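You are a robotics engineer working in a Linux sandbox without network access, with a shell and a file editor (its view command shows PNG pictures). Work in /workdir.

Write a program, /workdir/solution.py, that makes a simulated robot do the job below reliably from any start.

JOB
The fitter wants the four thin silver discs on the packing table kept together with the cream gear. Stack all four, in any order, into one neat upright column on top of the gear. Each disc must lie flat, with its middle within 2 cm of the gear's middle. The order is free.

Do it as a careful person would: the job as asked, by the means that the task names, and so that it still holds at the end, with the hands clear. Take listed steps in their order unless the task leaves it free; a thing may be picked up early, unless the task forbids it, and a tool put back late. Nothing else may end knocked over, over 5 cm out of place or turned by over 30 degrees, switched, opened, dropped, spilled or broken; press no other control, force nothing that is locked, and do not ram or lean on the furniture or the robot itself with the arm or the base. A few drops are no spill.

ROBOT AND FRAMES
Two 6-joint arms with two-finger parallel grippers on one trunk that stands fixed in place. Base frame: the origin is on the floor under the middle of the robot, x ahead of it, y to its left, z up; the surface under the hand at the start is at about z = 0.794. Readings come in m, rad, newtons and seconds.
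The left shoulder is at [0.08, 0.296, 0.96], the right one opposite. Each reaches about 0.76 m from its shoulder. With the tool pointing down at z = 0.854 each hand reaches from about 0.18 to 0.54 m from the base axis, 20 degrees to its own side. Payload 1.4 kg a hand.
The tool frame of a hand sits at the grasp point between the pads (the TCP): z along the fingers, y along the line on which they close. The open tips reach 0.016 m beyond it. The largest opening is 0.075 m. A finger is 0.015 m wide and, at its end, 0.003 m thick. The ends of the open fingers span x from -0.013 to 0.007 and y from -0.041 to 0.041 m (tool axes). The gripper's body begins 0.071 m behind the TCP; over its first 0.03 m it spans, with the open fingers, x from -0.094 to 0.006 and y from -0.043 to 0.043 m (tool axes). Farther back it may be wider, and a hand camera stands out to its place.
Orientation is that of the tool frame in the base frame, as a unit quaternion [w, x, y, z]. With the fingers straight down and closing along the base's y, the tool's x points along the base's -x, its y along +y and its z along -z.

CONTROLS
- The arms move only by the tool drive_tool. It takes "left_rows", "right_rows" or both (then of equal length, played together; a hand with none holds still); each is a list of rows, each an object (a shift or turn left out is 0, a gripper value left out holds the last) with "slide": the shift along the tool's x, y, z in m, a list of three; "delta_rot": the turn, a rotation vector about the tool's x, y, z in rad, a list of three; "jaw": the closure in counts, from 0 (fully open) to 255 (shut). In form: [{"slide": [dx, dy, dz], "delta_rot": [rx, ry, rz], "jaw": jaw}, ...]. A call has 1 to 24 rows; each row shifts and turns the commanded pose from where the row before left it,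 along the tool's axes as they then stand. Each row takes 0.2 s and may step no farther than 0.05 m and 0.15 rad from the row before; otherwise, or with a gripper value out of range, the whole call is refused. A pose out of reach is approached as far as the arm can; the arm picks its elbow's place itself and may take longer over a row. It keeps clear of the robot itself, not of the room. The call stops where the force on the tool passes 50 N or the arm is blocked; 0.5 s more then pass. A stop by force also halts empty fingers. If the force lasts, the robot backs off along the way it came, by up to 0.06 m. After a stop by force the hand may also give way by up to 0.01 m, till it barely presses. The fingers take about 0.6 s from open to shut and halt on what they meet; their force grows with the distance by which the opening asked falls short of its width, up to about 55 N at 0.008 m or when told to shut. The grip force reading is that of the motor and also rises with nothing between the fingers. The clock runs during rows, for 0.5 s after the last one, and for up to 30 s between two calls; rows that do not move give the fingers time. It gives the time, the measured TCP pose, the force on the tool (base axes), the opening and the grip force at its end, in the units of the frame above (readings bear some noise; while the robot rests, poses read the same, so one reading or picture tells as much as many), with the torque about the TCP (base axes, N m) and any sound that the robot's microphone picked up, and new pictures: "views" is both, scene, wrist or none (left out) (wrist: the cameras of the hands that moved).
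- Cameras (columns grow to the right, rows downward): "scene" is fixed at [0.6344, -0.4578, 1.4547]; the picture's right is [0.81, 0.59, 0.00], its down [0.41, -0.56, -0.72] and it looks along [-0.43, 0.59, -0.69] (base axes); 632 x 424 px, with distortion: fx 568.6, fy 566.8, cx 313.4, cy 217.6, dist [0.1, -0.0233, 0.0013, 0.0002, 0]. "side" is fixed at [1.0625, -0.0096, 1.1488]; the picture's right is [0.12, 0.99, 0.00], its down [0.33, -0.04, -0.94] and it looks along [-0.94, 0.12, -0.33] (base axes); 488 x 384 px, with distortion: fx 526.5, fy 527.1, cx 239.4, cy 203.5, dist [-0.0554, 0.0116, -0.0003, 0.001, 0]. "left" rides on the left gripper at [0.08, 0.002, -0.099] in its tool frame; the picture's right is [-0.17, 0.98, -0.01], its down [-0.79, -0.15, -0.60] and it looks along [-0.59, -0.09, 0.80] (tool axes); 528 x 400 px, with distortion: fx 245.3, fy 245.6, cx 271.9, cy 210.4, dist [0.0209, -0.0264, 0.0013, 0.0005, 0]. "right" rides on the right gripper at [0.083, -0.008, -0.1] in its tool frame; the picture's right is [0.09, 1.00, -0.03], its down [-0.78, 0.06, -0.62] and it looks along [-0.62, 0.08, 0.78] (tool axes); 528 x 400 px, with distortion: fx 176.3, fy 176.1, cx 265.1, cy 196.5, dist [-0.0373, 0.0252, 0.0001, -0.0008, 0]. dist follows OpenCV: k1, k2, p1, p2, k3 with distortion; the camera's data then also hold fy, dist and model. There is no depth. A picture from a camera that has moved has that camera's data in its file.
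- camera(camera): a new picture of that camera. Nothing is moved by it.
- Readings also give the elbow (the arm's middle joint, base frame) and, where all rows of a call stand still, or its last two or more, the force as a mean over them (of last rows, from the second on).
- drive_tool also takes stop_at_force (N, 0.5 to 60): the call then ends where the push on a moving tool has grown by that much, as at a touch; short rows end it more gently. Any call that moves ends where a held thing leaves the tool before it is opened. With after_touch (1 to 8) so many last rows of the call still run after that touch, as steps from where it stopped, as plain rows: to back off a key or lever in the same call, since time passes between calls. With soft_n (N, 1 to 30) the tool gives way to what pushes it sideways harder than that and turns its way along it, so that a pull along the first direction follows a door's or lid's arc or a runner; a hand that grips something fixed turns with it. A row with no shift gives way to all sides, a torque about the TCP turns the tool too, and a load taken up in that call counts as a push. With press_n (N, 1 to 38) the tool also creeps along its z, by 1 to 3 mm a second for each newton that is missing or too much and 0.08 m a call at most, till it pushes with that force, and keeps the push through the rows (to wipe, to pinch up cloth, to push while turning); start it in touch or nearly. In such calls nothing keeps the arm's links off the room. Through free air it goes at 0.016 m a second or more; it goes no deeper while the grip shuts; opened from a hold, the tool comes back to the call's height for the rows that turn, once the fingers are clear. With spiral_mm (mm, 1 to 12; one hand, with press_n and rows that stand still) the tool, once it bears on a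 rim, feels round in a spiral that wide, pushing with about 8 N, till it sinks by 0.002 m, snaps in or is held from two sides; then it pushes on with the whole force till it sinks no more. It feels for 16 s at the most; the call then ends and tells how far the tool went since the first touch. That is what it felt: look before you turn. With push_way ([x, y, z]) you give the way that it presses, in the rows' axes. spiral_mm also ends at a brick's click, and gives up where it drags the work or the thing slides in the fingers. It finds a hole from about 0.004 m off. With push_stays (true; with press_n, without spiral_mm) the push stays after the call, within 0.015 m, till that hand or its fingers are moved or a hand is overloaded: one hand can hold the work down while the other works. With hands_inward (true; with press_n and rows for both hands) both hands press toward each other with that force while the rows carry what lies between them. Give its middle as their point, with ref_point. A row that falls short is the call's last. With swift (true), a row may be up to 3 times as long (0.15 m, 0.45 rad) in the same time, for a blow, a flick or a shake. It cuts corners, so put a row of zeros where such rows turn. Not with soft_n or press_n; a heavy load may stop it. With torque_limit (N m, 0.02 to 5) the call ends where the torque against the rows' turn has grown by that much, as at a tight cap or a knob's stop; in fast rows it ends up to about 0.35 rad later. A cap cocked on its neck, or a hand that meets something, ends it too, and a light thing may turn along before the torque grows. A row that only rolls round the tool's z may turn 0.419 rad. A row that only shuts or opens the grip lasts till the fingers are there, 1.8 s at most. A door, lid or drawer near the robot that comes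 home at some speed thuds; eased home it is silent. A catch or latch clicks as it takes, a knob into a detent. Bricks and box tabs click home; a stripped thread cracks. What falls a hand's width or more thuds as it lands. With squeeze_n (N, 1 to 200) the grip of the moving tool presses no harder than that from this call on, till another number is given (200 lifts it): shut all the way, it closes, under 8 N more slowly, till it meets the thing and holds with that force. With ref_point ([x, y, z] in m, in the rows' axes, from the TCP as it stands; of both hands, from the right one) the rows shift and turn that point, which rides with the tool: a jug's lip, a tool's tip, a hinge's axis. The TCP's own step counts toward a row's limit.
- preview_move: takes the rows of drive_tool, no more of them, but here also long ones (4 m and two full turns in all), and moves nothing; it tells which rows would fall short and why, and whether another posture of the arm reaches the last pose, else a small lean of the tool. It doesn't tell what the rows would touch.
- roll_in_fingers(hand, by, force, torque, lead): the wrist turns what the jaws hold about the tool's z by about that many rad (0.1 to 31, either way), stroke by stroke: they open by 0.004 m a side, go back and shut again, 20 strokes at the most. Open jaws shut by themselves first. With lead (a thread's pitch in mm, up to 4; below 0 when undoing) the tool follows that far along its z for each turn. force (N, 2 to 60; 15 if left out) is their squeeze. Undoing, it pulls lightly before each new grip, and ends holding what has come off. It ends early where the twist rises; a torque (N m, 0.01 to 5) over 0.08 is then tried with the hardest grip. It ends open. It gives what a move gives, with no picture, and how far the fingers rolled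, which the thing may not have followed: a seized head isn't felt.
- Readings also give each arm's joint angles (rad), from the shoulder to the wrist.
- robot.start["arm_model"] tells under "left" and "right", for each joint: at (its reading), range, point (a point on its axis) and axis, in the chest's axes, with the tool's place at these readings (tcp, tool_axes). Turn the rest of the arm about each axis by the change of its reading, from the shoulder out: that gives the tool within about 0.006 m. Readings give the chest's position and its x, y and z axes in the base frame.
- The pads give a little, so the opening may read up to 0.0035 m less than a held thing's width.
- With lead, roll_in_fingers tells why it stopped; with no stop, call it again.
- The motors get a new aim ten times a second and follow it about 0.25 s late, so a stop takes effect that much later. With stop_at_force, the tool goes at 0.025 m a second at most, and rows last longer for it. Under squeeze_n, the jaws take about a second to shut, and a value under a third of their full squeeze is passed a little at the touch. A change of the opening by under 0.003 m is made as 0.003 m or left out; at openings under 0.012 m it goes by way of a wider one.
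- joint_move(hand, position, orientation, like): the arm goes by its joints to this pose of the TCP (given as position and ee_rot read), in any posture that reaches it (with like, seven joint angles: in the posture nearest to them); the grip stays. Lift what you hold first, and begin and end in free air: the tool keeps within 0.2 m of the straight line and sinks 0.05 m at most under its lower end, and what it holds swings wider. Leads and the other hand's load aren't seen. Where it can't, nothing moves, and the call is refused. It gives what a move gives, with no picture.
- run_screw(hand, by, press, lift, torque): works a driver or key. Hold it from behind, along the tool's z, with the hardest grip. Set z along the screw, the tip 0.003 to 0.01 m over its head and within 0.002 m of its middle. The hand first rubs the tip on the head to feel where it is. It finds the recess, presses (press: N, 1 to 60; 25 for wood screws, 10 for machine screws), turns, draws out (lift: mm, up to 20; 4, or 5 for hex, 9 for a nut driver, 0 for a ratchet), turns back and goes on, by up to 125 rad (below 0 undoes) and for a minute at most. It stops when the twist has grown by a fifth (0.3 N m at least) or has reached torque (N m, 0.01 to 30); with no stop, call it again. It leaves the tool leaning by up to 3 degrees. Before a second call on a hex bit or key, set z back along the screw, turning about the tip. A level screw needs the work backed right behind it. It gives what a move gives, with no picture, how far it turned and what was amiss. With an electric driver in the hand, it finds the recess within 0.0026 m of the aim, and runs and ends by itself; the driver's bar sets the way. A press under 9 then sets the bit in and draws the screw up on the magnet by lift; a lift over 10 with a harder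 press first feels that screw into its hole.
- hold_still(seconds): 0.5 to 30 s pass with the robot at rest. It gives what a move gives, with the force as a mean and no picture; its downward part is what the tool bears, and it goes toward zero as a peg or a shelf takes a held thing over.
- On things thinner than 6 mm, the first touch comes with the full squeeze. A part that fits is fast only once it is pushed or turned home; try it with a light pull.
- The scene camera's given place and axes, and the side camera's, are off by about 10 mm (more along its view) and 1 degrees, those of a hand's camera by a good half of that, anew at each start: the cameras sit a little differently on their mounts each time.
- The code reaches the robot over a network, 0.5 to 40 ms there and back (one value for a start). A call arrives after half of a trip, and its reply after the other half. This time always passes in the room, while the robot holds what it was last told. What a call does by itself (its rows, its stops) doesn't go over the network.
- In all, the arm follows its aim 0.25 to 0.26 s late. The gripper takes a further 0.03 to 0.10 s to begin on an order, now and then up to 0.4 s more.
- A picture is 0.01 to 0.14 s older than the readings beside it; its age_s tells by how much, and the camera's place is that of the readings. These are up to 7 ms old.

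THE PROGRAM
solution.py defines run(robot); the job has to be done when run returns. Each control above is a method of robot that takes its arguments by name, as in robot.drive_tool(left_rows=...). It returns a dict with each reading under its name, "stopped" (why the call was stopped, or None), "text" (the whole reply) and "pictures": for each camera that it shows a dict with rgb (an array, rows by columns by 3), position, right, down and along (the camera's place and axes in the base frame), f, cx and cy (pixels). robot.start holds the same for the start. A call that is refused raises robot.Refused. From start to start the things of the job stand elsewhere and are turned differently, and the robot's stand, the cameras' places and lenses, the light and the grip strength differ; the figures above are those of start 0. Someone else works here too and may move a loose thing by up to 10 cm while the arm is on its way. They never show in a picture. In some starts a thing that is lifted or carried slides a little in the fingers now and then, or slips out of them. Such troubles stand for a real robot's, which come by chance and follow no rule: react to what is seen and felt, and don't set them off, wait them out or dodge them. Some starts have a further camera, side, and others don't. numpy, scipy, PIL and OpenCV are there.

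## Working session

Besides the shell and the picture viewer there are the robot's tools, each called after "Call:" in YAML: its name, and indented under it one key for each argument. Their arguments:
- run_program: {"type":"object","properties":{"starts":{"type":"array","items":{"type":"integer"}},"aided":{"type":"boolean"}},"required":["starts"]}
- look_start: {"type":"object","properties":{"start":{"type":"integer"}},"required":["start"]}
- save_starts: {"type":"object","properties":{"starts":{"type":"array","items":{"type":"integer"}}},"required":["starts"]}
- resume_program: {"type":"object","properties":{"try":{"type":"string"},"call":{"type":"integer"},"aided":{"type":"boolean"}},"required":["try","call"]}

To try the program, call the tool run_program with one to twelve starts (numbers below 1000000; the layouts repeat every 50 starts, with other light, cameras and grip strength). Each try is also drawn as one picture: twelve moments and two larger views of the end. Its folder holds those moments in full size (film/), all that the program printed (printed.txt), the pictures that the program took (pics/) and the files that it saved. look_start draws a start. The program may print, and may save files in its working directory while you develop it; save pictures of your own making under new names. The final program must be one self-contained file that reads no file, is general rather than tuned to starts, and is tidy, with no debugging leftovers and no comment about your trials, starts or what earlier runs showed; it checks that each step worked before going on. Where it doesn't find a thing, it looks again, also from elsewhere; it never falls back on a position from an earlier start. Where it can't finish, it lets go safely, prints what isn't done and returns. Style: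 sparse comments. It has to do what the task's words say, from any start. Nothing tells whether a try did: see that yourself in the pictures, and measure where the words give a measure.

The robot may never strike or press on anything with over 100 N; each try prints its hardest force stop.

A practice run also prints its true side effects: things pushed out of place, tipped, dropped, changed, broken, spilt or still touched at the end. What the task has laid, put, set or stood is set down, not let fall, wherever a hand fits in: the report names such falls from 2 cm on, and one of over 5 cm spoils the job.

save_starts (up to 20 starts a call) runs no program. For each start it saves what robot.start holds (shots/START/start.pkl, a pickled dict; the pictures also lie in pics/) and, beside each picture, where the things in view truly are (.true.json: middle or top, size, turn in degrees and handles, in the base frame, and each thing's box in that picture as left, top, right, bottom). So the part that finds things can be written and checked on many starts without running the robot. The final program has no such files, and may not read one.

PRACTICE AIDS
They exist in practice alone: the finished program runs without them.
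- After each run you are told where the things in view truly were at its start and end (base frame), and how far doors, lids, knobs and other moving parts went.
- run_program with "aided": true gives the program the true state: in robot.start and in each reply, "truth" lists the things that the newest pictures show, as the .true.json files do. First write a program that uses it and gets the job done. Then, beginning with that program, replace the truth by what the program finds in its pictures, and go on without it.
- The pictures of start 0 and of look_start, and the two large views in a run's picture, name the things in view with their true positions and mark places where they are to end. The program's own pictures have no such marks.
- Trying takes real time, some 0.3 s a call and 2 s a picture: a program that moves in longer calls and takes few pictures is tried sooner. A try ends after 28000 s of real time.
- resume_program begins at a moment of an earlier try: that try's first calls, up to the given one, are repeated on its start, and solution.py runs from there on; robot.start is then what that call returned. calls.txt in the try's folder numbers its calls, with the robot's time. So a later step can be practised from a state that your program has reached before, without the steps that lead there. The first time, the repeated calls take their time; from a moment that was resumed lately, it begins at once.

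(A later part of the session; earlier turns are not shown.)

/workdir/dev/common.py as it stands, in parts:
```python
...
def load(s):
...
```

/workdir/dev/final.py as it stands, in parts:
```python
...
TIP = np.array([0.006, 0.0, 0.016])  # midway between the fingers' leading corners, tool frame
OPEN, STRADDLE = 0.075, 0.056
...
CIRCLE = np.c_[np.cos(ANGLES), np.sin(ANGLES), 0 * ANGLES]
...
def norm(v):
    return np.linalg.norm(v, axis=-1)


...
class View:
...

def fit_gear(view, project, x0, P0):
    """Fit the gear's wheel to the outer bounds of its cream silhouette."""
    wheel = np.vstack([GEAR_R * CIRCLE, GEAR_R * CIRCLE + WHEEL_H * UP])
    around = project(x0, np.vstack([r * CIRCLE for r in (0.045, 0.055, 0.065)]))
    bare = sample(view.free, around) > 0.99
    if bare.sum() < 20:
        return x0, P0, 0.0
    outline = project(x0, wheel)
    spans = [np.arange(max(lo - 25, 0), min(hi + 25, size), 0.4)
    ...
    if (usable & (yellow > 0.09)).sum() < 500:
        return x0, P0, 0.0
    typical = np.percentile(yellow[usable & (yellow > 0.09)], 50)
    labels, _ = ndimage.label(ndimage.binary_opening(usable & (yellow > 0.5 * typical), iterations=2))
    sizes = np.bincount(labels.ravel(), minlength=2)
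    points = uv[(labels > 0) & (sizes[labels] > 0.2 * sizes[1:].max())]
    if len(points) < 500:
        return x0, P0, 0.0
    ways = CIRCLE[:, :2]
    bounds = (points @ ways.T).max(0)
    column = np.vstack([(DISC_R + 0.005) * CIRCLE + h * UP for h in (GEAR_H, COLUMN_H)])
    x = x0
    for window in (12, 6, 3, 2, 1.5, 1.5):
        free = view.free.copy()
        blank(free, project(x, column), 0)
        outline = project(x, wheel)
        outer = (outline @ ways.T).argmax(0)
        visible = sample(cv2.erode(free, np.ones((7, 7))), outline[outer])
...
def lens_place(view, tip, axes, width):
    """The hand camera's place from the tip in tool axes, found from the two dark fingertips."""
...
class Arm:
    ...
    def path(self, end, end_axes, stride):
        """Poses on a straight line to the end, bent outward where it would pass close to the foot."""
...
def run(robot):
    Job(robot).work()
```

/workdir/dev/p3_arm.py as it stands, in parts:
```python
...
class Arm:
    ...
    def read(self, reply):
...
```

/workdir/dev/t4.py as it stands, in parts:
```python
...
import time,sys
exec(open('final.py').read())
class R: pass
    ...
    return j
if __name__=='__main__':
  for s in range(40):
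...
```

```bash
cd /workdir/runs; sed -n 90,106p 010_start7/dev.txt | cut -c1-200; echo; sed -n 40,56p 010_start35/dev.txt | cut -c1-200; echo; sed -n 128,145p 010_start1/dev.txt | cut -c1-330; echo; sed -n 108,122p 010_start5/dev.txt | cut -c1-330
```

```text
[160  165.5]    grip 0 -> 0.0382 tip-tgt [ 9.5 -2.3 -0.4]
[162  168.5]  stack  left 
[163  168.5]    stance head-42 lean36
[165  172.1]    disc_near q0.59 shift [2.6 0.6 0.3] slant [-1.8  0.9] true tilt 1
[165  172.1]    sight left gear True q0.92 tgt [ 0.486  -0.0866  0.7936] sd [2.1 2.  2.4] h 73.3 tgt-true [-2.  -2.6  1.6] rot [ 0.2 -0.3 -1.7] sc [0.019 0.041] lens 7
[167  173.7]    disc_near q0.68 shift [1.  0.7 0. ] slant [-0.5  0.1] true tilt 2
[167  173.7]    sight left gear False q0.40 tgt [ 0.486  -0.0865  0.7936] sd [2.2 2.  2.4] h 70.6 tgt-true [-2.  -2.5  1.6] rot [ 0.2 -0.3 -1.7] sc [0.019 0.02 ] lens 7
[167  173.7]    SETBACK the gear is no longer where it was
[167  173.7]  recover  
[168  174.6]  stack  left 
[169  174.6]    stance head-42 lean36
[171  176.4]    disc_near q0.49 shift [-2.6 -2.2 -0.2] slant [ 0.6 -0.8] true tilt 2
[171  176.4]    sight left gear True q0.91 tgt [ 0.4874 -0.0848  0.7941] sd [1.9 1.8 2.1] h 70.0 tgt-true [-0.6 -0.8  2.1] rot [ 0.1 -0.4 -1.7] sc [0.019 0.04 ] lens 7
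[173  178.0]    disc_near q0.59 shift [ 1.8  1.6 -0.2] slant [-1.5  0.9] true tilt 2
[173  178.0]    sight left gear True q0.92 tgt [ 0.4873 -0.0845  0.7942] sd [1.7 1.7 1.9] h 69.5 tgt-true [-0.7 -0.5  2.2] rot [ 0.  -0.5 -1.7] sc [0.019 0.042] lens 7
[178  181.9]    lowered {'to_touch': False} False tip-goal [1.  0.9 1.4] h 39.8 elbow 1.11 ('TRUEHOVER', [7.0, -5.0, 2.7], 2)
[178  181.9]    release  left 

[ 72   82.5]    grip 0 -> 0.0394 tip-tgt [ 2.4  3.8 -0.4]
[ 74   85.6]  stack  right 
[ 75   85.6]    stance head31 lean40
[ 77   89.1]    disc_near q0.83 shift [1.2 3.1 0.7] slant [-3.5  4.4] true tilt 1
[ 77   89.1]    sight right gear True q0.93 tgt [0.5807 0.0224 0.7959] sd [3.3 2.4 2.8] h 71.8 tgt-true [0.7 2.4 6.9] rot [-0.7  1.5 -1.6] sc [0.008 0.043] lens 2
[ 79   90.7]    disc_near q0.81 shift [-1.3  4.  -0.1] slant [-3.6  4.3] true tilt 1
[ 79   90.7]    sight right gear False q0.35 tgt [0.5807 0.0224 0.796 ] sd [3.3 2.4 3. ] h 69.5 tgt-true [0.7 2.4 7. ] rot [-0.7  1.5 -1.6] sc [0.008 0.02 ] lens 2
[ 79   90.7]    SETBACK the gear is no longer where it was
[ 79   90.7]  recover  
[ 80   91.5]  stack  right 
[ 81   91.5]    stance head31 lean40
[ 84   94.3]    disc_near q0.78 shift [-1.5  4.4 -0.3] slant [-4.6  5.9] true tilt 3
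[ 84   94.3]    sight right gear True q0.94 tgt [0.58   0.0234 0.797 ] sd [2.8 2.  2.3] h 59.8 tgt-true [0.  3.4 8. ] rot [-0.7  1.4 -1.6] sc [0.007 0.036] lens 2
[ 86   96.1]    disc_near q0.82 shift [-1.1  3.1 -0.2] slant [-2.7  3.1] true tilt 1
[ 86   96.1]    sight right gear True q0.91 tgt [0.5787 0.024  0.7977] sd [2.3 1.7 2.1] h 93.1 tgt-true [-1.3  4.   8.7] rot [-1.2  1.  -0.5] sc [0.008 0.036] lens 2
[ 93  102.0]    lowered {'to_touch': False} False tip-goal [-0.6  0.2  0.6] h 29.5 elbow 1.11 ('TRUEHOVER', [-3.0, -1.0, 4.7], 2)
[ 93  102.0]    release  right 

[267  328.0]    sight left gear True q0.85 tgt [0.5958 0.1412 0.7843] sd [1.9 0.9 1.6] h 72.8 tgt-true [ 0.8  5.2 -6.7] rot [ 0.3 -2.8  1.3] sc [-0.002  0.05 ] lens 7
[272  332.2]    lowered {'to_touch': False} False tip-goal [-1.7  0.3  0.7] h 40.6 elbow 1.32 ('TRUEHOVER', [2.0, -1.0, -4.3], 0)
[272  332.2]    release  left 
[273  333.5]      grip 0.056 -> 0.0554 tip-tgt [ 7.8 -2.6 39.9]
[276  337.1]      grip 0.075 -> 0.075 tip-tgt [ 7.2 -2.4 76.4]
[276  337.1]    inspect  left 
[277  337.8]      sight left gear True q0.90 tgt [0.5952 0.1413 0.7851] sd [1.8 0.9 1.7] h 75.9 tgt-true [ 0.2  5.3 -5.9] rot [ 0.2 -3.   1.3] sc [-0.002  0.05 ] lens 7
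[277  337.8]      disc_near q0.91 shift [ 0.3 -0.4  0.1] slant [0.3 0.6] true tilt 0
[277  337.8]    COLUMN [([2.0, -1.0, 3.0], 0), ([1.0, 0.0, 8.0], 0), ([2.0, -1.0, 13.0], 0), ([1.0, -1.0, 18.0], 0)] gear [0.595, 0.136, 0.802] -> None
[277  337.8]  find  left disc(0.838,0.012 s0.30 d0.03) 
[277  337.8]    SETBACK a place is too far off to look at
[277  337.8]  recover  
[278  338.9]    release  left 
[279  340.6]      grip 0.056 -> 0.0559 tip-tgt [ 7.6 -2.8 75.9]
[280  342.0]      grip 0.075 -> 0.075 tip-tgt [ 7.6 -2.6 75.9]
[280  342.0]  search  
[283  347.2]    map [gear(0.596,0.141 s1.00 d0.01) other(0.659,0.121 s0.95 d0.03) other(0.756,-0.771 s0.90 d0.06) other(0.582,-0.836 s0.71 d0.06) other(0.697,-0.840 s0.66 d0.06) other(0.904,-0.501 s0.61 d0.06) gear(0.826,-0.160 s0.42 d0.03) gear(0.807,0.389 s0.68 d0.03)]
[283  347.2]  cpu 16.689735505

[205  220.6]      grip 0.075 -> 0.075 tip-tgt [ 2.  -2.6 74.5]
[205  220.6]    inspect  right 
[206  221.3]      sight right gear True q0.91 tgt [ 0.2521 -0.7079  0.7902] sd [1.3 2.1 2.3] h 74.1 tgt-true [-1.9  3.1  6.2] rot [ 1.3 -0.2  1.5] sc [0.012 0.027] lens 7
[206  221.3]      disc_near q0.94 shift [ 1.1 -1.4 -2.2] slant [-0.2  0. ] true tilt 0
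[206  221.3]    COLUMN [([-1.0, 1.0, 3.0], 0), ([-1.0, -2.0, 8.0], 0), ([1.0, -1.0, 13.0], 0), ([0.0, 0.0, 18.0], 0)] gear [0.254, -0.711, 0.795] -> None
[206  221.3]  find  right disc(0.333,-0.248 s0.36 d0.06) 
[209  228.2]    map [other(0.231,-0.849 s0.95 d0.03) gear(0.253,-0.709 s1.00 d0.01) other(0.523,-1.027 s0.61 d0.06) disc(0.221,-0.045 s0.35 d0.06)]
[211  230.6]    map [other(0.215,-0.207 s0.99 d0.03) disc(0.320,-0.178 s0.31 d0.03) other(0.231,-0.849 s0.95 d0.03) gear(0.253,-0.709 s1.00 d0.01) other(0.523,-1.027 s0.61 d0.06) disc(0.221,-0.045 s0.35 d0.06)]
[211  230.6]    sight right disc False q0.10 tgt [ 0.3201 -0.1778  0.7886] sd [6.  5.4 5.2] h 178.4 tgt-true [ 67.1 532.2 -17.4] rot [1.3 1.3 0.9] sc [0.012 0.027] lens 7
[211  230.6]    SETBACK the disc is not where it was thought to be
[211  230.6]  recover  
[212  231.5]    release  right 
[213  233.2]      grip 0.056 -> 0.056 tip-tgt [ -3.  -83.1 181.2]
[214  234.6]      grip 0.075 -> 0.075 tip-tgt [ -2.7 -83.1 181.2]
[214  234.6]  search  
```

```bash
cd /workdir/dev; cat replay.py; cat > an1.py <<'E'
import re,sys,glob,numpy as np
num=lambda s:[float(x) for x in re.findall(r'-?\d+\.?\d*(?:e-?\d+)?',s)]
rows=[]
for d in sys.argv[1:]:
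    L=open(d+'/dev.txt').read().split('\n'); st=None
    for i,l in enumerate(L):
        if ' stance ' in l: st=num(l.split('stance')[1])
        if 'grip 0 ->' in l and 'tip-tgt' in l:
            v=num(l.split('tip-tgt')[1]); h=np.radians(st[0]) if st else 0; slide=v[0]*np.cos(h)+v[1]*np.sin(h); sh=0
        if 'TRUEHOVER' in l:
            h=np.radians(st[0]); f=np.array([np.cos(h),np.sin(h)]); e=num(l.split("TRUEHOVER'")[1]); 
            g=[x for x in L[i:i+4] if 'grip 0.056' in x]
            if not g: continue
            t=num(g[0].split('tip-tgt')[1])
            rows.append((st[1],slide,np.dot(e[:2],f),np.dot(t[:2],f),np.dot(e[:2],f)-np.dot(t[:2],f), e[0]*-f[1]+e[1]*f[0]))
r=np.array(sorted(rows,key=lambda x:x[1])); np.set_printoptions(precision=1,suppress=True)
print('lean slide err tip-gear heldtrue laterr'); print(r)
A=np.c_[np.ones(len(r)),r[:,0]-30,r[:,1]]; c=np.linalg.lstsq(A,r[:,4],rcond=None)[0]; print(c.round(2).tolist(),(A@c-r[:,4]).std(), r[:,4].std(), r[:,2].std())
E
python an1.py ../runs/010_*
```

```text
# usage: replay.py RUN [cur]  -> replays logged replies through the run's (or current) solution, draws fits
import sys,pickle,os,numpy as np,cv2
run_dir='/workdir/runs/'+sys.argv[1]
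src=open('/workdir/solution.py' if 'cur' in sys.argv else run_dir+'/solution.py').read()
import types
m=types.ModuleType('sol');sys.modules['sol']=m;G=m.__dict__;exec(src,G)
start,calls=pickle.load(open(run_dir+'/log.pkl','rb'))
class Fake:
    class Refused(Exception):pass
    def __init__(s): s.start=start;s.i=0
    def __getattr__(s,n):
        def call(**kw):
            name,k,rep=calls[s.i];s.i+=1
            if isinstance(rep,str): raise s.Refused(rep)
            return rep
        return call
tiles=[]
def onfit(name,a,r):
    view=a[0]
    if name=='fit_rim': o0,o1=a[1](a[2]),a[1](r[0])
    else:
        w=np.vstack([G['GEAR_R']*G['CIRCLE'],G['GEAR_R']*G['CIRCLE']+G['WHEEL_H']*G['UP']]);o0,o1=a[1](a[2],w),a[1](r[0],w)
    c=o1.mean(0);h=max(np.ptp(o1,axis=0).max()*0.85,20);k=110/h
    M=np.array([[k,0,110-k*c[0]],[0,k,110-k*c[1]]])
    im=cv2.warpAffine(view.rgb*(0.6+0.4*view.free[...,None]),M,(220,220),flags=cv2.INTER_CUBIC).clip(0,255).astype(np.uint8)[...,::-1].copy()
    for o,col in((o0[::4],(255,0,0)),(o1[::2],(0,0,255))):
        for p in o: cv2.circle(im,tuple(np.round(M@np.r_[p,1]).astype(int).tolist()),1,col,-1)
    cv2.putText(im,'%d q%.2f'%(len(G['_S']['calls']),r[2]),(2,12),0,.45,(0,255,0),1);tiles.append(im)
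G['_S']['out']='/workdir/dev/replay.txt';G['_S']['onfit']=onfit
G['run'](Fake())
while len(tiles)%8: tiles.append(np.zeros((220,220,3),np.uint8))
rows=[np.hstack(tiles[i:i+8]) for i in range(0,len(tiles),8)]
for i in range(0,len(rows),5): cv2.imwrite('/workdir/dev/fits%d.png'%(i//5),np.vstack(rows[i:i+5]))
print(len(tiles),'tiles')
lean slide err tip-gear heldtrue laterr
[[12.  -4.7  1.4 -5.2  6.6 -1.8]
 [12.  -4.3 -0.9 -7.2  6.3 -0.3]
 [12.  -4.2 -1.7 -8.4  6.7  1.4]
 [16.  -3.8 -2.2 -7.   4.8 -0.1]
 [12.  -3.7 -1.4 -7.5  6.1 -0.4]
 [16.  -3.  -1.3 -6.   4.7 -0.4]
 [16.  -2.9 -4.8 -6.1  1.3  1.5]
 [16.  -2.6 -4.  -7.8  3.9  1.1]
 [16.  -2.3 -1.3 -6.6  5.2 -0.4]
 [24.  -2.   0.9 -5.9  6.8 -0.4]
 [24.  -0.6 -0.6 -1.5  0.9 -1.3]
 [24.  -0.6 -1.9 -4.7  2.8  1.1]
 [28.  -0.3  3.2 -2.4  5.6  2.6]
 [28.  -0.   1.3 -7.3  8.5 -0.6]
 [36.   0.6 -1.3  1.  -2.3  1.8]
 [32.   0.8  7.3  2.   5.3  0.5]
 [32.   1.1 -1.9  1.7 -3.6  0.4]
 [20.   1.3 -2.5 -3.3  0.8 -1.6]
 [40.   2.9  5.4  3.7  1.7 -0.2]
 [36.   3.  -2.   5.5 -7.5  0.4]
 [28.   3.6 -1.   0.9 -1.8  0.2]
 [32.   3.8  1.3  3.6 -2.3 -1.8]
 [40.   4.3 -3.1 -1.6 -1.5  0.7]
 [16.   5.1  0.  -3.1  3.1  0. ]
 [32.   5.2  2.2  4.1 -1.9 -0.4]
 [40.   5.5  2.2  8.2 -6.  -0.4]
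 [28.   6.  -0.7 -1.7  1.  -0.7]
 [32.   6.2  3.4  0.   3.4 -2.3]
 [40.   6.4  5.8  5.3  0.6 -0.1]
 [36.   7.   1.3  6.8 -5.5  0.5]
 [40.   7.   2.6  3.7 -1.1 -1.8]
 [36.   7.1  2.5  4.7 -2.2  1.3]
 [40.   7.7  2.2  8.2 -6.   0.4]
 [36.   7.8  2.2  0.8  1.4  0.4]
 [44.   8.2  7.6 10.9 -3.3  1.8]
 [32.   8.5 -0.8 -2.8  2.  -0.6]
 [40.   8.6  2.2  7.7 -5.5  0.3]
 [36.   9.   2.2  5.9 -3.7 -0.4]
 [36.   9.5  2.   7.6 -5.6 -2. ]
 [36.   9.5  4.4 10.2 -5.7 -0.5]
 [36.   9.8  8.5  7.5  1.1  1. ]
 [32.  10.2  3.5  3.4  0.1 -0.9]
 [44.  10.2  8.2 12.8 -4.6  0.7]
 [32.  12.   3.2  7.8 -4.7 -0.1]
 [28.  13.1  8.2  8.5 -0.3  0.9]
 [32.  13.5  7.3  9.4 -2.1 -0.3]
 [24.  13.8  2.   3.4 -1.5 -2.5]
 [36.  18.5 14.9 15.6 -0.7  0.4]]
[1.03, -0.23, -0.21] 2.7767996807051976 4.17767101294241 3.8389537700573024
```

```bash
cd /workdir/dev; grep -l "held thing left" ../runs/*/dev.txt | while read f; do echo $f; grep -B3 "NOTE.*held thing left" $f | cut -c1-130; done; python replay.py 010_start7; cat ../shots/0/pics/*scene.true.json | head -c 1500
```

```text
../runs/008_start1/dev.txt
[ 28   31.5]    lowered {'feel': True} level-goal -0.7 tip-goal [ 0.6  0.6 -0.5] level-table -0.7 roterr [-0.1 -0.2  0. ]
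[ 38   38.9]    lowered {'feel': False} level-goal -0.6 tip-goal [ 0.4 -0.2 -0.6] level-table -0.1 roterr [-0.1  0.  -0.1]
[ 40   41.6]    grip 0 -> 0.0391 tip-tgt [-2.9  1.3 -0.6]
[ 41   44.5]    NOTE stopped in row 7 (left hand): the held thing left the tool; the commanded pose is now the measured one {'stop
--
[319  314.5]  put_aside  right 
[319  314.5]    plan [1.9832 left disc(0.495,0.124 s1.00 d0.03) 4]
[320  314.5]    stance head44 lean40
[321  316.6]    NOTE stopped in row 1 (right hand): the held thing left the tool; the commanded pose is now the measured one {'sto
../runs/008_start15/dev.txt
[ 87   85.4]    lowered {'feel': True} level-goal -2.2 tip-goal [-1.2  0.5 -1.6] level-table -2.2 roterr [0.1 0.3 0. ]
[ 93   90.0]    lowered {'feel': False} level-goal -0.3 tip-goal [ 1.9 -0.5 -0.3] level-table -1.1 roterr [-0.3 -0.4  0.1]
[ 95   92.7]    grip 0 -> 0.0382 tip-tgt [-1.9 -0.2 -1.9]
[ 96   95.6]    NOTE stopped in row 7 (left hand): the held thing left the tool; the commanded pose is now the measured one {'stop
--
[378  373.3]    grip 0.056 -> 0.0563 tip-tgt [ 0.3  1.4 26. ]
[392  383.6]    lowered {'feel': True} level-goal -0.8 tip-goal [ 0.9 -0.2 -0.9] level-table -0.8 roterr [ 0.2 -0.4  0. ]
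[399  389.2]    lowered {'feel': False} level-goal 0.3 tip-goal [-0.8  0.2  0.3] level-table 0.7 roterr [ 0.1  0.1 -0. ]
[400  391.8]      NOTE stopped in row 3 (left hand): the held thing left the tool; the commanded pose is now the measured one {'st
../runs/010_start3/dev.txt
[169  191.4]    grip 0.056 -> 0.0557 tip-tgt [ 3.5 -3.  34. ]
[181  200.4]    lowered {'to_touch': True} True tip-goal [ 0.6 -0.  -1. ] h -1.0 elbow 1.23 
[183  203.5]    grip 0 -> 0.0384 tip-tgt [ 8.5 -8.4 -0.1]
[185  206.2]    NOTE {'stopped in row 1 (right hand)': 'the held thing left the tool; the commanded pose is now the measured one'}
Trying again: the gear is no longer where it was
48 tiles
{"time_s": 0.0, "things": [{"name": "tension disc", "centre": [0.427, 0.218, 0.796], "size": [0.039, 0.039, 0.005], "yaw": 77.0, "tilt": 0, "foot_top_z": [0.794, 0.799], "box": [446, 212, 472, 230]}, {"name": "nylon change gear", "centre": [0.48, 0.103, 0.805], "size": [0.059, 0.059, 0.022], "yaw": -51.0, "tilt": 0, "foot_top_z": [0.794, 0.816], "box": [434, 260, 482, 301]}, {"name": "tension disc", "centre": [0.3, -0.115, 0.796], "size": [0.039, 0.039, 0.005], "yaw": 18.0, "tilt": 0, "foot_top_z": [0.794, 0.799], "box": [250, 306, 280, 330]}, {"name": "tension disc", "centre": [0.509, 0.218, 0.796], "size": [0.039, 0.039, 0.005], "yaw": -17.0, "tilt": 0, "foot_top_z": [0.794, 0.799], "box": [495, 234, 522, 253]}, {"name": "tension disc", "centre": [0.541, -0.002, 0.796], "size": [0.039, 0.039, 0.005], "yaw": -106.0, "tilt": 0, "foot_top_z": [0.794, 0.799], "box": [449, 340, 481, 368]}, {"name": "wax ring", "centre": [0.592, 0.118, 0.813], "size": [0.039, 0.039, 0.016], "yaw": -92.0, "tilt": 90, "foot_top_z": [0.794, 0.832], "box": [524, 292, 559, 321]}]}
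```

View /workdir/dev/fits0.png

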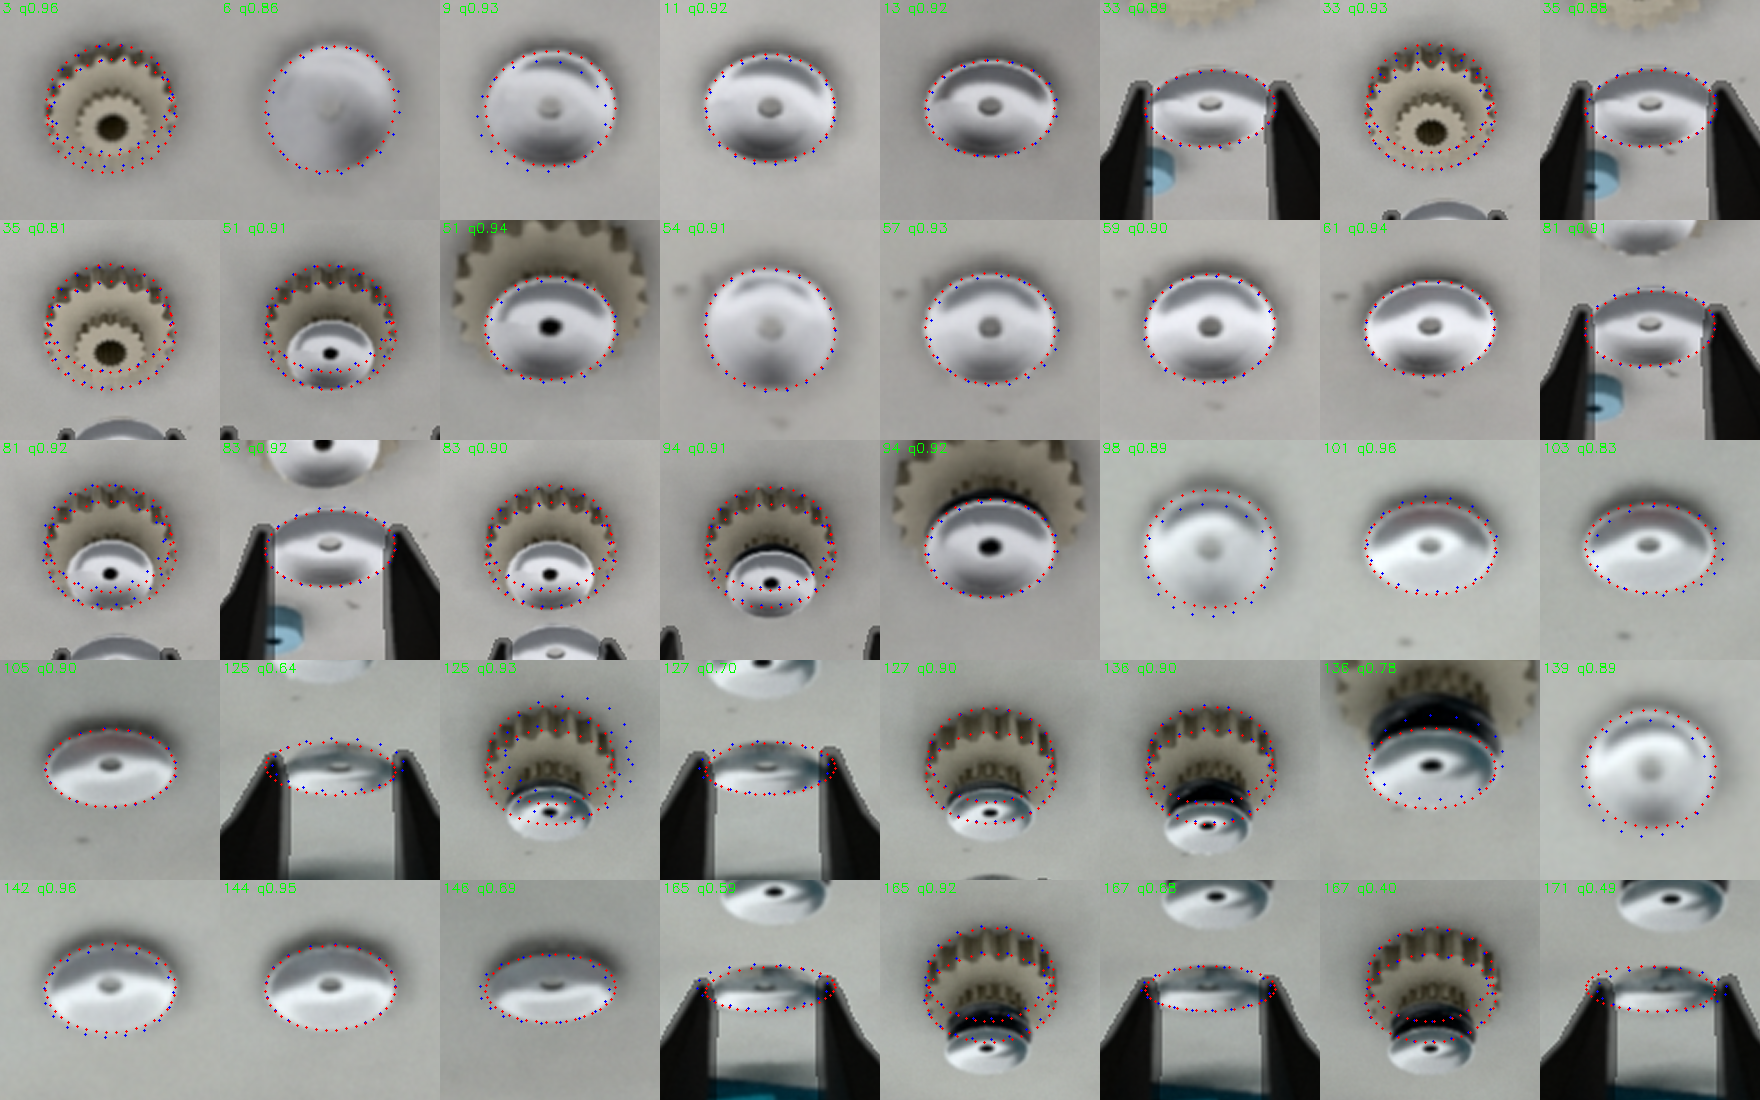

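```bash
cd /workdir/dev; cat > gf.py <<'E'
# collect all gear-fit calls from runs into a pickle-able list, evaluate the current fit_gear
import sys,pickle,os,numpy as np,cv2,types,io,contextlib
def collect(run):
    run_dir='/workdir/runs/'+run
    m=types.ModuleType('sol');sys.modules['sol']=m;G=m.__dict__;exec(open(run_dir+'/solution.py').read(),G)
    m2=types.ModuleType('sol2');sys.modules['sol2']=m2;N=m2.__dict__
    exec(open('final.py').read().replace("    ways = CIRCLE[:, :2]\n","    ways = CIRCLE[:, :2]; globals()['DBG']=(uv,points,yellow,typical)\n"),N)
    start,calls=pickle.load(open(run_dir+'/log.pkl','rb'))
    class Fake:
        class Refused(Exception):pass
        def __init__(s): s.start=start;s.i=0
        def __getattr__(s,n):
            def call(**kw):
                name,k,rep=calls[s.i];s.i+=1
                if isinstance(rep,str): raise s.Refused(rep)
                return rep
            return call
    out=[]
    def onfit(name,a,r):
        if name=='fit_gear':
            n=N['fit_gear'](*a); uv,points,yellow,typ=N['DBG']
            im=N['sample'](a[0].rgb,uv).clip(0,255).astype(np.uint8)[...,::-1].copy(); mk=np.zeros(im.shape[:2],np.uint8)
            ij=np.round((points-uv[0,0])/0.4).astype(int); mk[ij[:,1],ij[:,0]]=1
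            cs,_=cv2.findContours(mk,cv2.RETR_LIST,cv2.CHAIN_APPROX_NONE); cv2.drawContours(im,cs,-1,(0,0,255),1)
            im=cv2.resize(im,(260,260)); cv2.putText(im,'%s %d %.2f>%.2f t%.2f'%(run[9:],len(G['_S']['calls']),r[2],n[2],typ),(2,12),0,.45,(0,255,0),1)
            out.append((r[2],n[2],np.linalg.norm(n[0][:3]-r[0][:3]),im))
    G['_S']['out']='/dev/null';G['_S']['onfit']=onfit
    with contextlib.redirect_stdout(io.StringIO()): G['run'](Fake())
    return out
if __name__=='__main__':
    from multiprocessing import Pool
    R=sum(Pool(4).map(collect,[os.path.basename(a) for a in sys.argv[1:]]),[])
    q=np.array([r[:3] for r in R]); print(len(R),'old',np.percentile(q[:,0],[0,2,10,50]).round(2),'new',np.percentile(q[:,1],[0,2,10,50]).round(2),'shift',np.percentile(q[:,2],[50,90,100]).round(4))
    t=[r[3] for r in sorted(R,key=lambda r:min(r[:2]))[:18]]
    cv2.imwrite('gf.png',np.vstack([np.hstack(t[i:i+6]) for i in range(0,18,6)]))
E
nproc; OMP_NUM_THREADS=1 python gf.py ../runs/010_*
```

```text
2
160 old [0.35 0.81 0.88 0.92] new [0.35 0.81 0.88 0.92] shift [0. 0. 0.]
```

View /workdir/dev/gf.png

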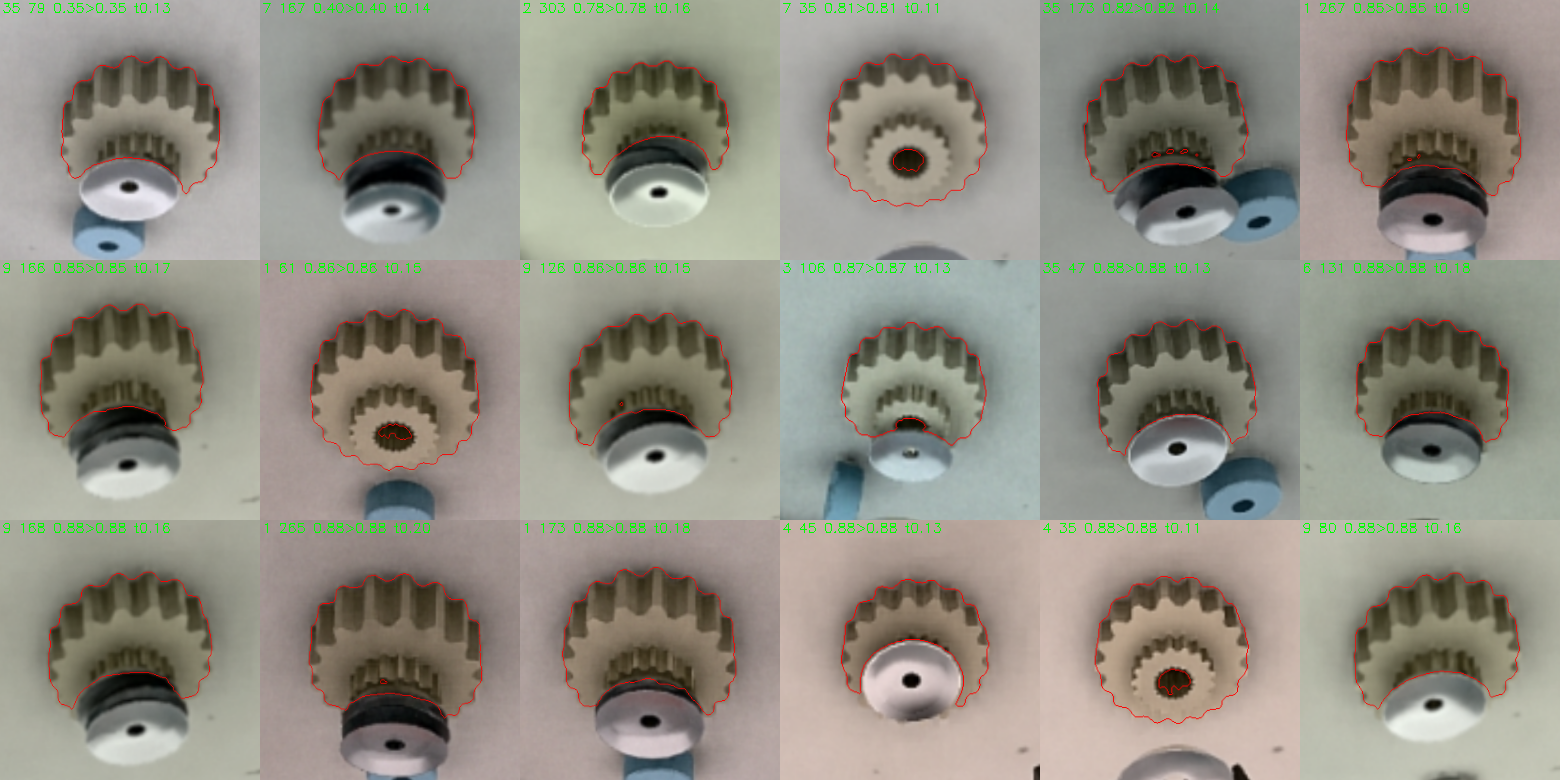

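```bash
cd /workdir/dev; cat > ln.py <<'E'
import sys,pickle,os,numpy as np,cv2
from final import *
np.set_printoptions(precision=1,suppress=True,linewidth=250)
for d in sys.argv[1:]:
    start,calls=pickle.load(open(d+'/log.pkl','rb'))
    for side in ('left','right'):
        out=[];n=0
        for i,rep in enumerate([start]+[c[2] for c in calls]):
            if isinstance(rep,dict) and side in rep.get('pictures',{}) and rep[side+'_width']>OPEN-0.003:
                v=View(rep['pictures'][side]); w,x,y,z=rep[side+'_ee_rot']; R=Rotation.from_quat([x,y,z,w]).as_matrix(); tip=np.array(rep[side+'_position'])+R@TIP
                l=lens_place(v,tip,R,rep[side+'_width']); n+=1
                out.append((i,None if l is None else 1e3*(l-(v.position-tip)@R)))
        good=np.array([o[1] for o in out if o[1] is not None])
        if len(good)==0: print(d[-8:],side,'NONE of',n); continue
        med=np.median(good,0)
        print(d[-8:],side,len(good),'/',n,'med',med,'sd',np.median(abs(good-med),0),'first',''.join('-' if o[1] is None else '+' for o in out[:8]),'outl',[(o[0],(o[1]-med).round(0).tolist()) for o in out if o[1] is not None and norm(o[1]-med)>2.5])
E
python ln.py ../runs/010_*
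```

```text
0_start1 left 20 / 30 med [1.5 2.3 1.6] sd [0.1 0.1 0.1] first -+--++-+ outl []
0_start1 right 1 / 1 med [ 2.8 -8.4  0.1] sd [0. 0. 0.] first + outl []
_start15 left 19 / 22 med [-8.3 -3.8 11.4] sd [0.1 0.1 0.1] first ++++++++ outl []
_start15 right 5 / 5 med [-10.4  -1.    6.3] sd [0.  0.2 0. ] first +++++ outl []
0_start2 left 12 / 15 med [-5.4  4.9 -4.5] sd [0.1 0.1 0.2] first +--+-+++ outl []
0_start2 right 17 / 19 med [ 3.5 -4.8 -4.7] sd [0.1 0.1 0.2] first ++++++++ outl []
_start22 left 1 / 1 med [4.2 3.2 4.2] sd [0. 0. 0.] first + outl []
_start22 right 22 / 24 med [ 3.5 -1.3 -1.3] sd [0.1 0.1 0.2] first ++-+++++ outl [(7, [-26.0, 11.0, 26.0])]
0_start3 left 1 / 1 med [-1.1 -3.9  4.7] sd [0. 0. 0.] first + outl []
0_start3 right 23 / 34 med [ 7.3  2.9 -0.1] sd [0.2 0.2 0.1] first -++--++- outl [(3, [-22.0, 8.0, 23.0]), (116, [-19.0, 8.0, 23.0]), (161, [-22.0, 8.0, 22.0])]
_start35 left 8 / 12 med [ 1.6 -6.3  0.3] sd [0.1 0.2 0.1] first ++++-+-+ outl []
_start35 right 6 / 11 med [-1.4  0.   2.8] sd [0.1 0.1 0.2] first ++--+-+- outl [(140, [-18.0, 9.0, 21.0])]
0_start4 left 11 / 12 med [-6.9  6.8 -0.6] sd [0.1 0.1 0.1] first +-++++++ outl []
0_start4 right 7 / 11 med [-10.5   5.3   3.4] sd [0.2 0.1 0.1] first ++++++-- outl []
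0_start5 left 1 / 1 med [1.2 1.6 2. ] sd [0. 0. 0.] first + outl []
0_start5 right 22 / 26 med [-2.  -6.7 -4.6] sd [0.1 0.1 0.1] first -+++++++ outl [(169, [-13.0, -5.0, 19.0])]
0_start6 left 1 / 3 med [-2.2  2.  -3.1] sd [0. 0. 0.] first +-- outl []
0_start6 right 23 / 25 med [ 3.  -0.5 -6.3] sd [0.1 0.1 0.2] first ++++++++ outl []
0_start7 left 9 / 11 med [ 0.5 -2.6 -0.3] sd [0.1 0.1 0.2] first +--+++++ outl []
0_start7 right 12 / 12 med [ 7.5  1.1 -7.8] sd [0.1 0.1 0.1] first ++++++++ outl []
0_start8 left 1 / 1 med [-1.3 -3.5  2.9] sd [0. 0. 0.] first + outl []
0_start8 right 25 / 33 med [ 5.1  8.  -6.6] sd [0.2 0.1 0.2] first ++---+++ outl []
0_start9 left 19 / 22 med [-6.2 -1.  -4.7] sd [0.1 0.1 0.1] first ++++++++ outl [(52, [-15.0, -8.0, 23.0]), (55, [-14.0, -7.0, 23.0])]
0_start9 right 1 / 1 med [ 0.5 -4.1 -1.8] sd [0. 0. 0.] first + outl []
```

```bash
cd /workdir/runs; sed -n 1,42p 010_start8/dev.txt | cut -c1-260; echo; sed -n 108,126p 010_start2/dev.txt | cut -c1-200; cat 010_start8/printed.txt
```

```text
[  0    0.0]  map [gear(0.568,-0.470 s1.00 d0.06) other(0.740,-0.509 s0.89 d0.06) disc(0.763,-0.422 s0.76 d0.06) disc(0.670,-0.475 s0.58 d0.06) disc(0.517,-0.603 s0.48 d0.06) disc(0.529,-0.286 s0.44 d0.06)]
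[  0    0.0]  find  right gear(0.568,-0.470 s1.00 d0.06) 
[  3    7.7]    map [gear(0.545,-0.471 s1.00 d0.03) other(0.725,-0.517 s0.96 d0.03) disc(0.491,-0.603 s0.57 d0.03) disc(0.659,-0.480 s0.51 d0.03) disc(0.516,-0.279 s0.44 d0.03) disc(0.763,-0.422 s0.76 d0.06)]
[  3    7.7]    sight right gear True q0.94 tgt [ 0.5425 -0.4685  0.799 ] sd [10.   6.3  8.6] h 139.2 tgt-true [ 2.5  2.5 11. ] rot [ 0.1  0.3 -0. ] sc [0.    0.024] lens 1
[  3    7.7]  find  right disc(0.763,-0.422 s0.76 d0.06) 
[  5   10.7]    map [other(0.710,-0.502 s0.93 d0.03) disc(0.734,-0.415 s0.59 d0.03) disc(0.489,-0.600 s0.57 d0.03) disc(0.656,-0.477 s0.51 d0.03) disc(0.514,-0.276 s0.44 d0.03) gear(0.542,-0.468 s1.00 d0.01)]
[  5   10.7]    sight right disc True q0.64 tgt [ 0.7751 -0.4252  0.7897] sd [4.6 5.6 4.6] h 155.3 tgt-true [31.1 -3.2  1.7] rot [-1.9 -4.1  0.1] sc [-0.002  0.035] lens 1
[  5   10.7]  drag  right disc(0.775,-0.425 s0.59 d0.01) 
[  6   12.5]    NOTE {'right hand out of reach, approached as far as the arm can': 'row 4 (row 4: the arm is stretched; short by 0.025 m and 0.07 rad)'}
[  6   12.5]    SETBACK right hand out of reach, approached as far as the arm can
[  6   12.5]  recover  
[  7   13.2]    release  right 
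[  8   14.9]      grip 0.056 -> 0.0556 tip-tgt [-83.8  29.9  82.2]
[  9   16.2]      grip 0.075 -> 0.0748 tip-tgt [-84.4  29.8  79.8]
[  9   16.2]  find  right disc(0.775,-0.425 s0.59 d0.01) 
[ 12   20.8]    map [other(0.747,-0.526 s0.98 d0.03) disc(0.775,-0.430 s0.58 d0.03) disc(0.675,-0.487 s0.44 d0.03) disc(0.489,-0.600 s0.57 d0.03) disc(0.514,-0.276 s0.44 d0.03) gear(0.542,-0.468 s1.00 d0.01)]
[ 12   20.8]    sight right disc True q0.62 tgt [ 0.7882 -0.4283  0.7923] sd [6.1 7.3 4.5] h 127.9 tgt-true [44.2 -6.3  4.3] rot [-2.3 -5.5  0.1] sc [-0.001  0.025] lens 1
[ 12   20.8]  recover  
[ 13   22.0]    release  right 
[ 14   23.7]      grip 0.056 -> 0.0559 tip-tgt [-158.9   30.4  128.5]
[ 15   25.0]      grip 0.075 -> 0.0751 tip-tgt [-158.8   30.2  128.6]
[ 15   25.0]  find  right disc(0.688,-0.485 s0.44 d0.03) 
[ 18   28.7]    map [other(0.755,-0.530 s0.97 d0.03) disc(0.788,-0.428 s0.58 d0.01) disc(0.660,-0.482 s0.59 d0.03) disc(0.489,-0.600 s0.57 d0.03) disc(0.514,-0.276 s0.44 d0.03) gear(0.542,-0.468 s1.00 d0.01)]
[ 18   28.7]    sight right disc False q0.43 tgt [ 0.6603 -0.4825  0.7957] sd [6.6 6.3 5.1] h 144.5 tgt-true [15.3 -4.5  7.7] rot [-2.9 -5.2  0.3] sc [-0.001  0.025] lens 1
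[ 18   28.7]    sight right disc True q0.58 tgt [ 0.8064 -0.4304  0.7978] sd [6.4 9.5 4.7] h 142.4 tgt-true [62.4 -8.4  9.8] rot [-2.9 -5.6  0.3] sc [-0.002  0.018] lens 1
[ 18   28.7]  recover  
[ 19   30.0]    release  right 
[ 20   31.7]      grip 0.056 -> 0.0559 tip-tgt [-222.8  -23.2  143.2]
[ 21   33.0]      grip 0.075 -> 0.0751 tip-tgt [-222.   -23.3  139.7]
[ 21   33.0]  find  right disc(0.514,-0.276 s0.44 d0.03) 
[ 23   36.2]    map [gear(0.542,-0.468 s1.00 d0.01) other(0.733,-0.511 s0.99 d0.03) disc(0.648,-0.462 s0.70 d0.03) disc(0.517,-0.280 s0.55 d0.03) disc(0.489,-0.600 s0.57 d0.03) disc(0.806,-0.430 s0.60 d0.01)]
[ 23   36.2]    sight right disc True q0.76 tgt [ 0.513  -0.2799  0.8035] sd [2.4 3.6 4. ] h 133.4 tgt-true [13.   3.1 15.5] rot [-1.5 -5.4  0.1] sc [-0.005  0.032] lens 2
[ 23   36.2]  pick  right disc(0.513,-0.280 s0.55 d0.01) 4 
[ 24   36.2]    stance head3 lean28
[ 26   38.8]    sight right disc True q0.83 tgt [ 0.5057 -0.2819  0.7995] sd [2.2 1.2 2.7] h 91.6 tgt-true [ 5.7  1.1 11.5] rot [-1.8 -4.7 -1.3] sc [-0.005  0.033] lens 3
[ 28   41.0]    sight right disc True q0.80 tgt [ 0.5021 -0.2826  0.7961] sd [1.8 0.7 2. ] h 66.3 tgt-true [2.1 0.4 8.1] rot [-2.  -3.4 -1.6] sc [0.002 0.045] lens 4
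[ 30   43.1]    sight right disc False q0.30 tgt [ 0.4983 -0.2827  0.7971] sd [2.2 1.  2.2] h 29.9 tgt-true [-67.7  65.3   9.1] rot [-1.9 -3.4 -1.6] sc [0.002 0.045] lens 4
[ 30   43.1]    SETBACK the disc is no longer where it was
[ 30   43.1]  recover  
[ 31   44.0]    release  right 
[ 32   45.7]      grip 0.056 -> 0.0556 tip-tgt [ 2.9  1.  27.1]
[ 35   49.2]      grip 0.075 -> 0.0748 tip-tgt [-5.6  0.5 76.8]

[212  268.3]    sight left disc True q0.78 tgt [ 0.7019 -0.0071  0.8054] sd [2.2 2.6 2.1] h 72.9 tgt-true [ 0.9 -6.1  7.4] rot [0.2 2.6 0.6] sc [0.015 0.057] lens 7
[213  273.2]    grip 0 -> 0.0 tip-tgt [-60.7  52.8  70.2]
[231  290.6]    lowered {'to_touch': True} True tip-goal [ 6.  -3.4  2.5] h 7.5 elbow 0.64 
[235  298.1]    grip 0.075 -> 0.0744 tip-tgt [-122.5   65.4   75.8]
[235  298.1]  find  left disc(0.599,0.040 s0.46 d0.03) 
[238  305.2]    map [gear(0.462,-0.085 s1.00 d0.01) gear(0.831,0.283 s0.48 d0.03) other(0.635,-0.121 s0.92 d0.03) disc(0.686,0.001 s0.51 d0.03) gear(0.829,-0.104 s0.50 d0.03)]
[238  305.2]    sight left disc True q0.74 tgt [ 0.7091 -0.0097  0.806 ] sd [4.9 5.  4.6] h 143.5 tgt-true [ 32.1 -19.7   8. ] rot [-1.4 -2.2  0.9] sc [0.013 0.056] lens 7
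[238  305.2]  drag  left disc(0.709,-0.010 s0.51 d0.01) 
[239  307.3]    NOTE {'left hand out of reach, approached as far as the arm can': 'row 5 (row 5: the arm is stretched; short by 0.005 m and 0.017 rad)'}
[239  307.3]    SETBACK left hand out of reach, approached as far as the arm can
[239  307.3]  recover  
[240  308.1]    release  left 
[241  310.3]      grip 0.056 -> 0.0555 tip-tgt [-64.   51.5  81.1]
[242  311.6]      grip 0.075 -> 0.075 tip-tgt [-64.4  51.7  79.7]
[242  311.6]  find  right disc(0.709,-0.010 s0.51 d0.01) 
[247  322.9]    map [other(0.631,-0.096 s0.83 d0.03) disc(0.668,0.009 s0.58 d0.03) gear(0.462,-0.085 s1.00 d0.01) gear(0.854,0.272 s0.48 d0.03) gear(0.829,-0.104 s0.50 d0.03)]
[247  322.9]    sight right disc True q0.82 tgt [0.6722 0.0114 0.8091] sd [3.9 3.1 3.1] h 131.6 tgt-true [-4.8  1.4 11.1] rot [-2.4  3.5 -0.7] sc [0.016 0.051] lens 7
[247  322.9]  drag  right disc(0.672,0.011 s0.58 d0.01) 
[249  325.6]    sight right disc True q0.87 tgt [0.6738 0.0145 0.8085] sd [2.6 2.  1.6] h 79.4 tgt-true [-3.2  4.5 10.5] rot [-2.7  2.9 -0.8] sc [0.017 0.051] lens 7
Trying again: right hand out of reach, approached as far as 
Trying again: no hand can get at a disc
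Trying again: no hand can get at a disc
Trying again: the disc is no longer where it was
Trying again: the disc is not where it was thought to be
```

```bash
cd /workdir/dev; python replay.py 010_start8 | tail -1; python - <<'E'
import cv2
a=cv2.imread('/workdir/dev/fits0.png');cv2.imwrite('/workdir/dev/v.png',a[:660])
E
```

```text
56 tiles
```

View /workdir/dev/v.png

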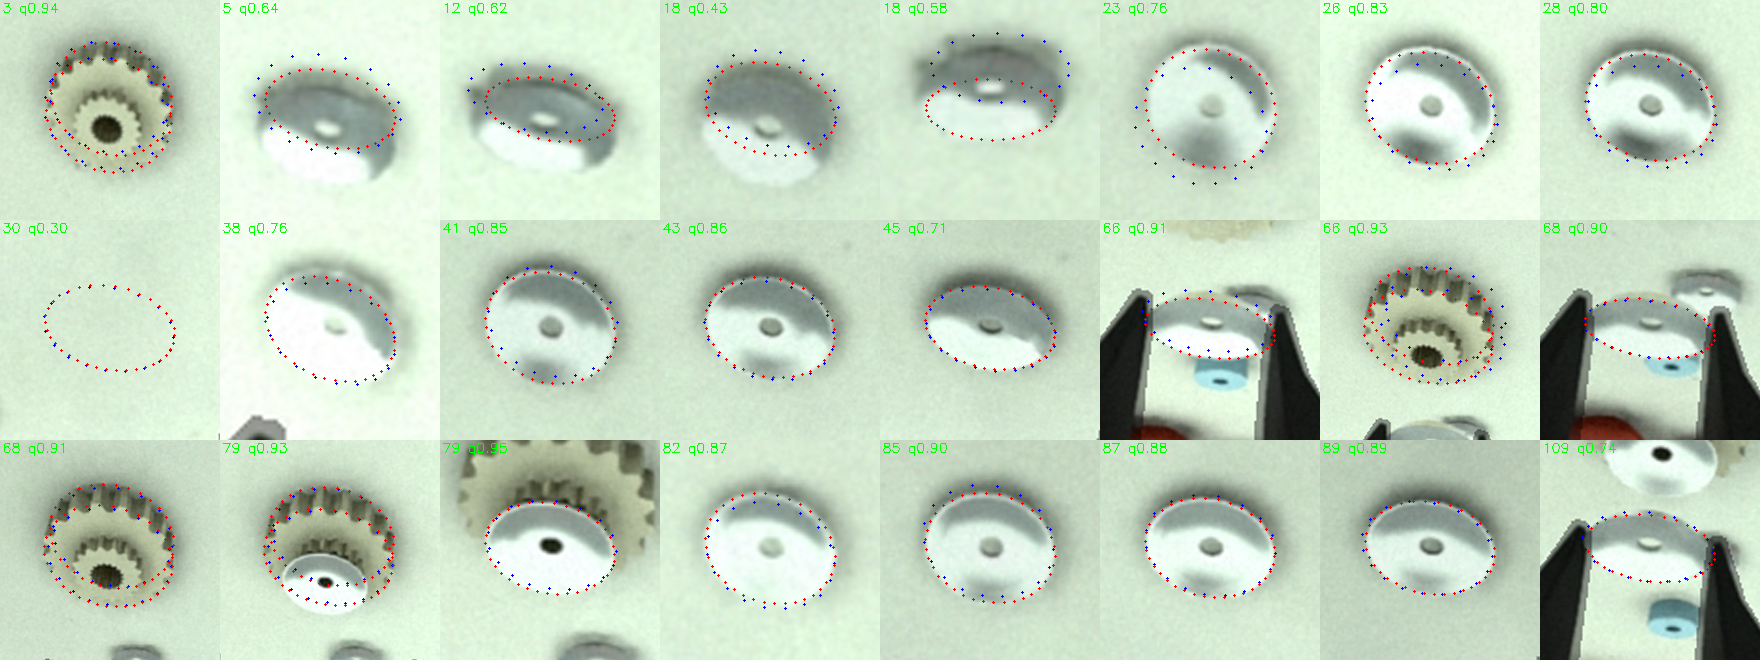

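```bash
cd /workdir/dev; python - <<'E'
import pickle
start,calls=pickle.load(open('../runs/010_start8/log.pkl','rb'))
r=calls[4][2]; print(r.keys()); print(r['truth'][:3]); print({k:v for k,v in r['pictures']['right'].items() if k!='rgb'})
E
ls ../runs/010_start8/pics | head -12; ls ../runs
```

```text
dict_keys(['stopped', 'text', 't', 'left_position', 'left_ee_rot', 'left_ft_force', 'left_mean force', 'left_moment', 'left_width', 'left_grip_force', 'left_joint angles', 'left_elbow', 'right_position', 'right_ee_rot', 'right_ft_force', 'right_mean force', 'right_moment', 'right_width', 'right_grip_force', 'right_joint angles', 'right_elbow', "right joints allow a turn about the tool's z of", 'chest position', 'chest axes', 'truth', 'pictures'])
[{'name': 'tension disc', 'centre': [0.5, -0.283, 0.79], 'size': [0.039, 0.039, 0.005], 'yaw': 64.0, 'tilt': 0, 'foot_top_z': [0.788, 0.793]}, {'name': 'nylon change gear', 'centre': [0.54, -0.471, 0.799], 'size': [0.059, 0.059, 0.022], 'yaw': 12.0, 'tilt': 0, 'foot_top_z': [0.788, 0.81]}, {'name': 'tension disc', 'centre': [0.486, -0.613, 0.79], 'size': [0.039, 0.039, 0.005], 'yaw': 12.0, 'tilt': 0, 'foot_top_z': [0.788, 0.793]}]
{'position': array([ 0.5089, -0.3786,  0.9789]), 'right': array([ 0.039 ,  0.9952, -0.0902]), 'down': array([0.1507, 0.0833, 0.9851]), 'along': array([ 0.9878, -0.052 , -0.1467]), 'f': 242.6, 'cx': 271.8, 'cy': 196.6, 'fy': 242.8, 'dist': array([-0.0399, -0.0071,  0.0003,  0.0004,  0.    ]), 'model': 'radial', 'age_s': 0.014}
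000_left.json
000_left.png
000_right.json
000_right.png
000_scene.json
000_scene.png
000_side.json
000_side.png
004_right.json
004_right.png
006_right.json
006_right.png
003_start0
004_start0
004_start10
004_start5
005_start0
006_start0
007_start0
008_start1
008_start15
008_start2
008_start22
008_start3
008_start8
009_start15
010_start1
010_start15
010_start2
010_start22
010_start3
010_start35
010_start4
010_start5
010_start6
010_start7
010_start8
010_start9
```

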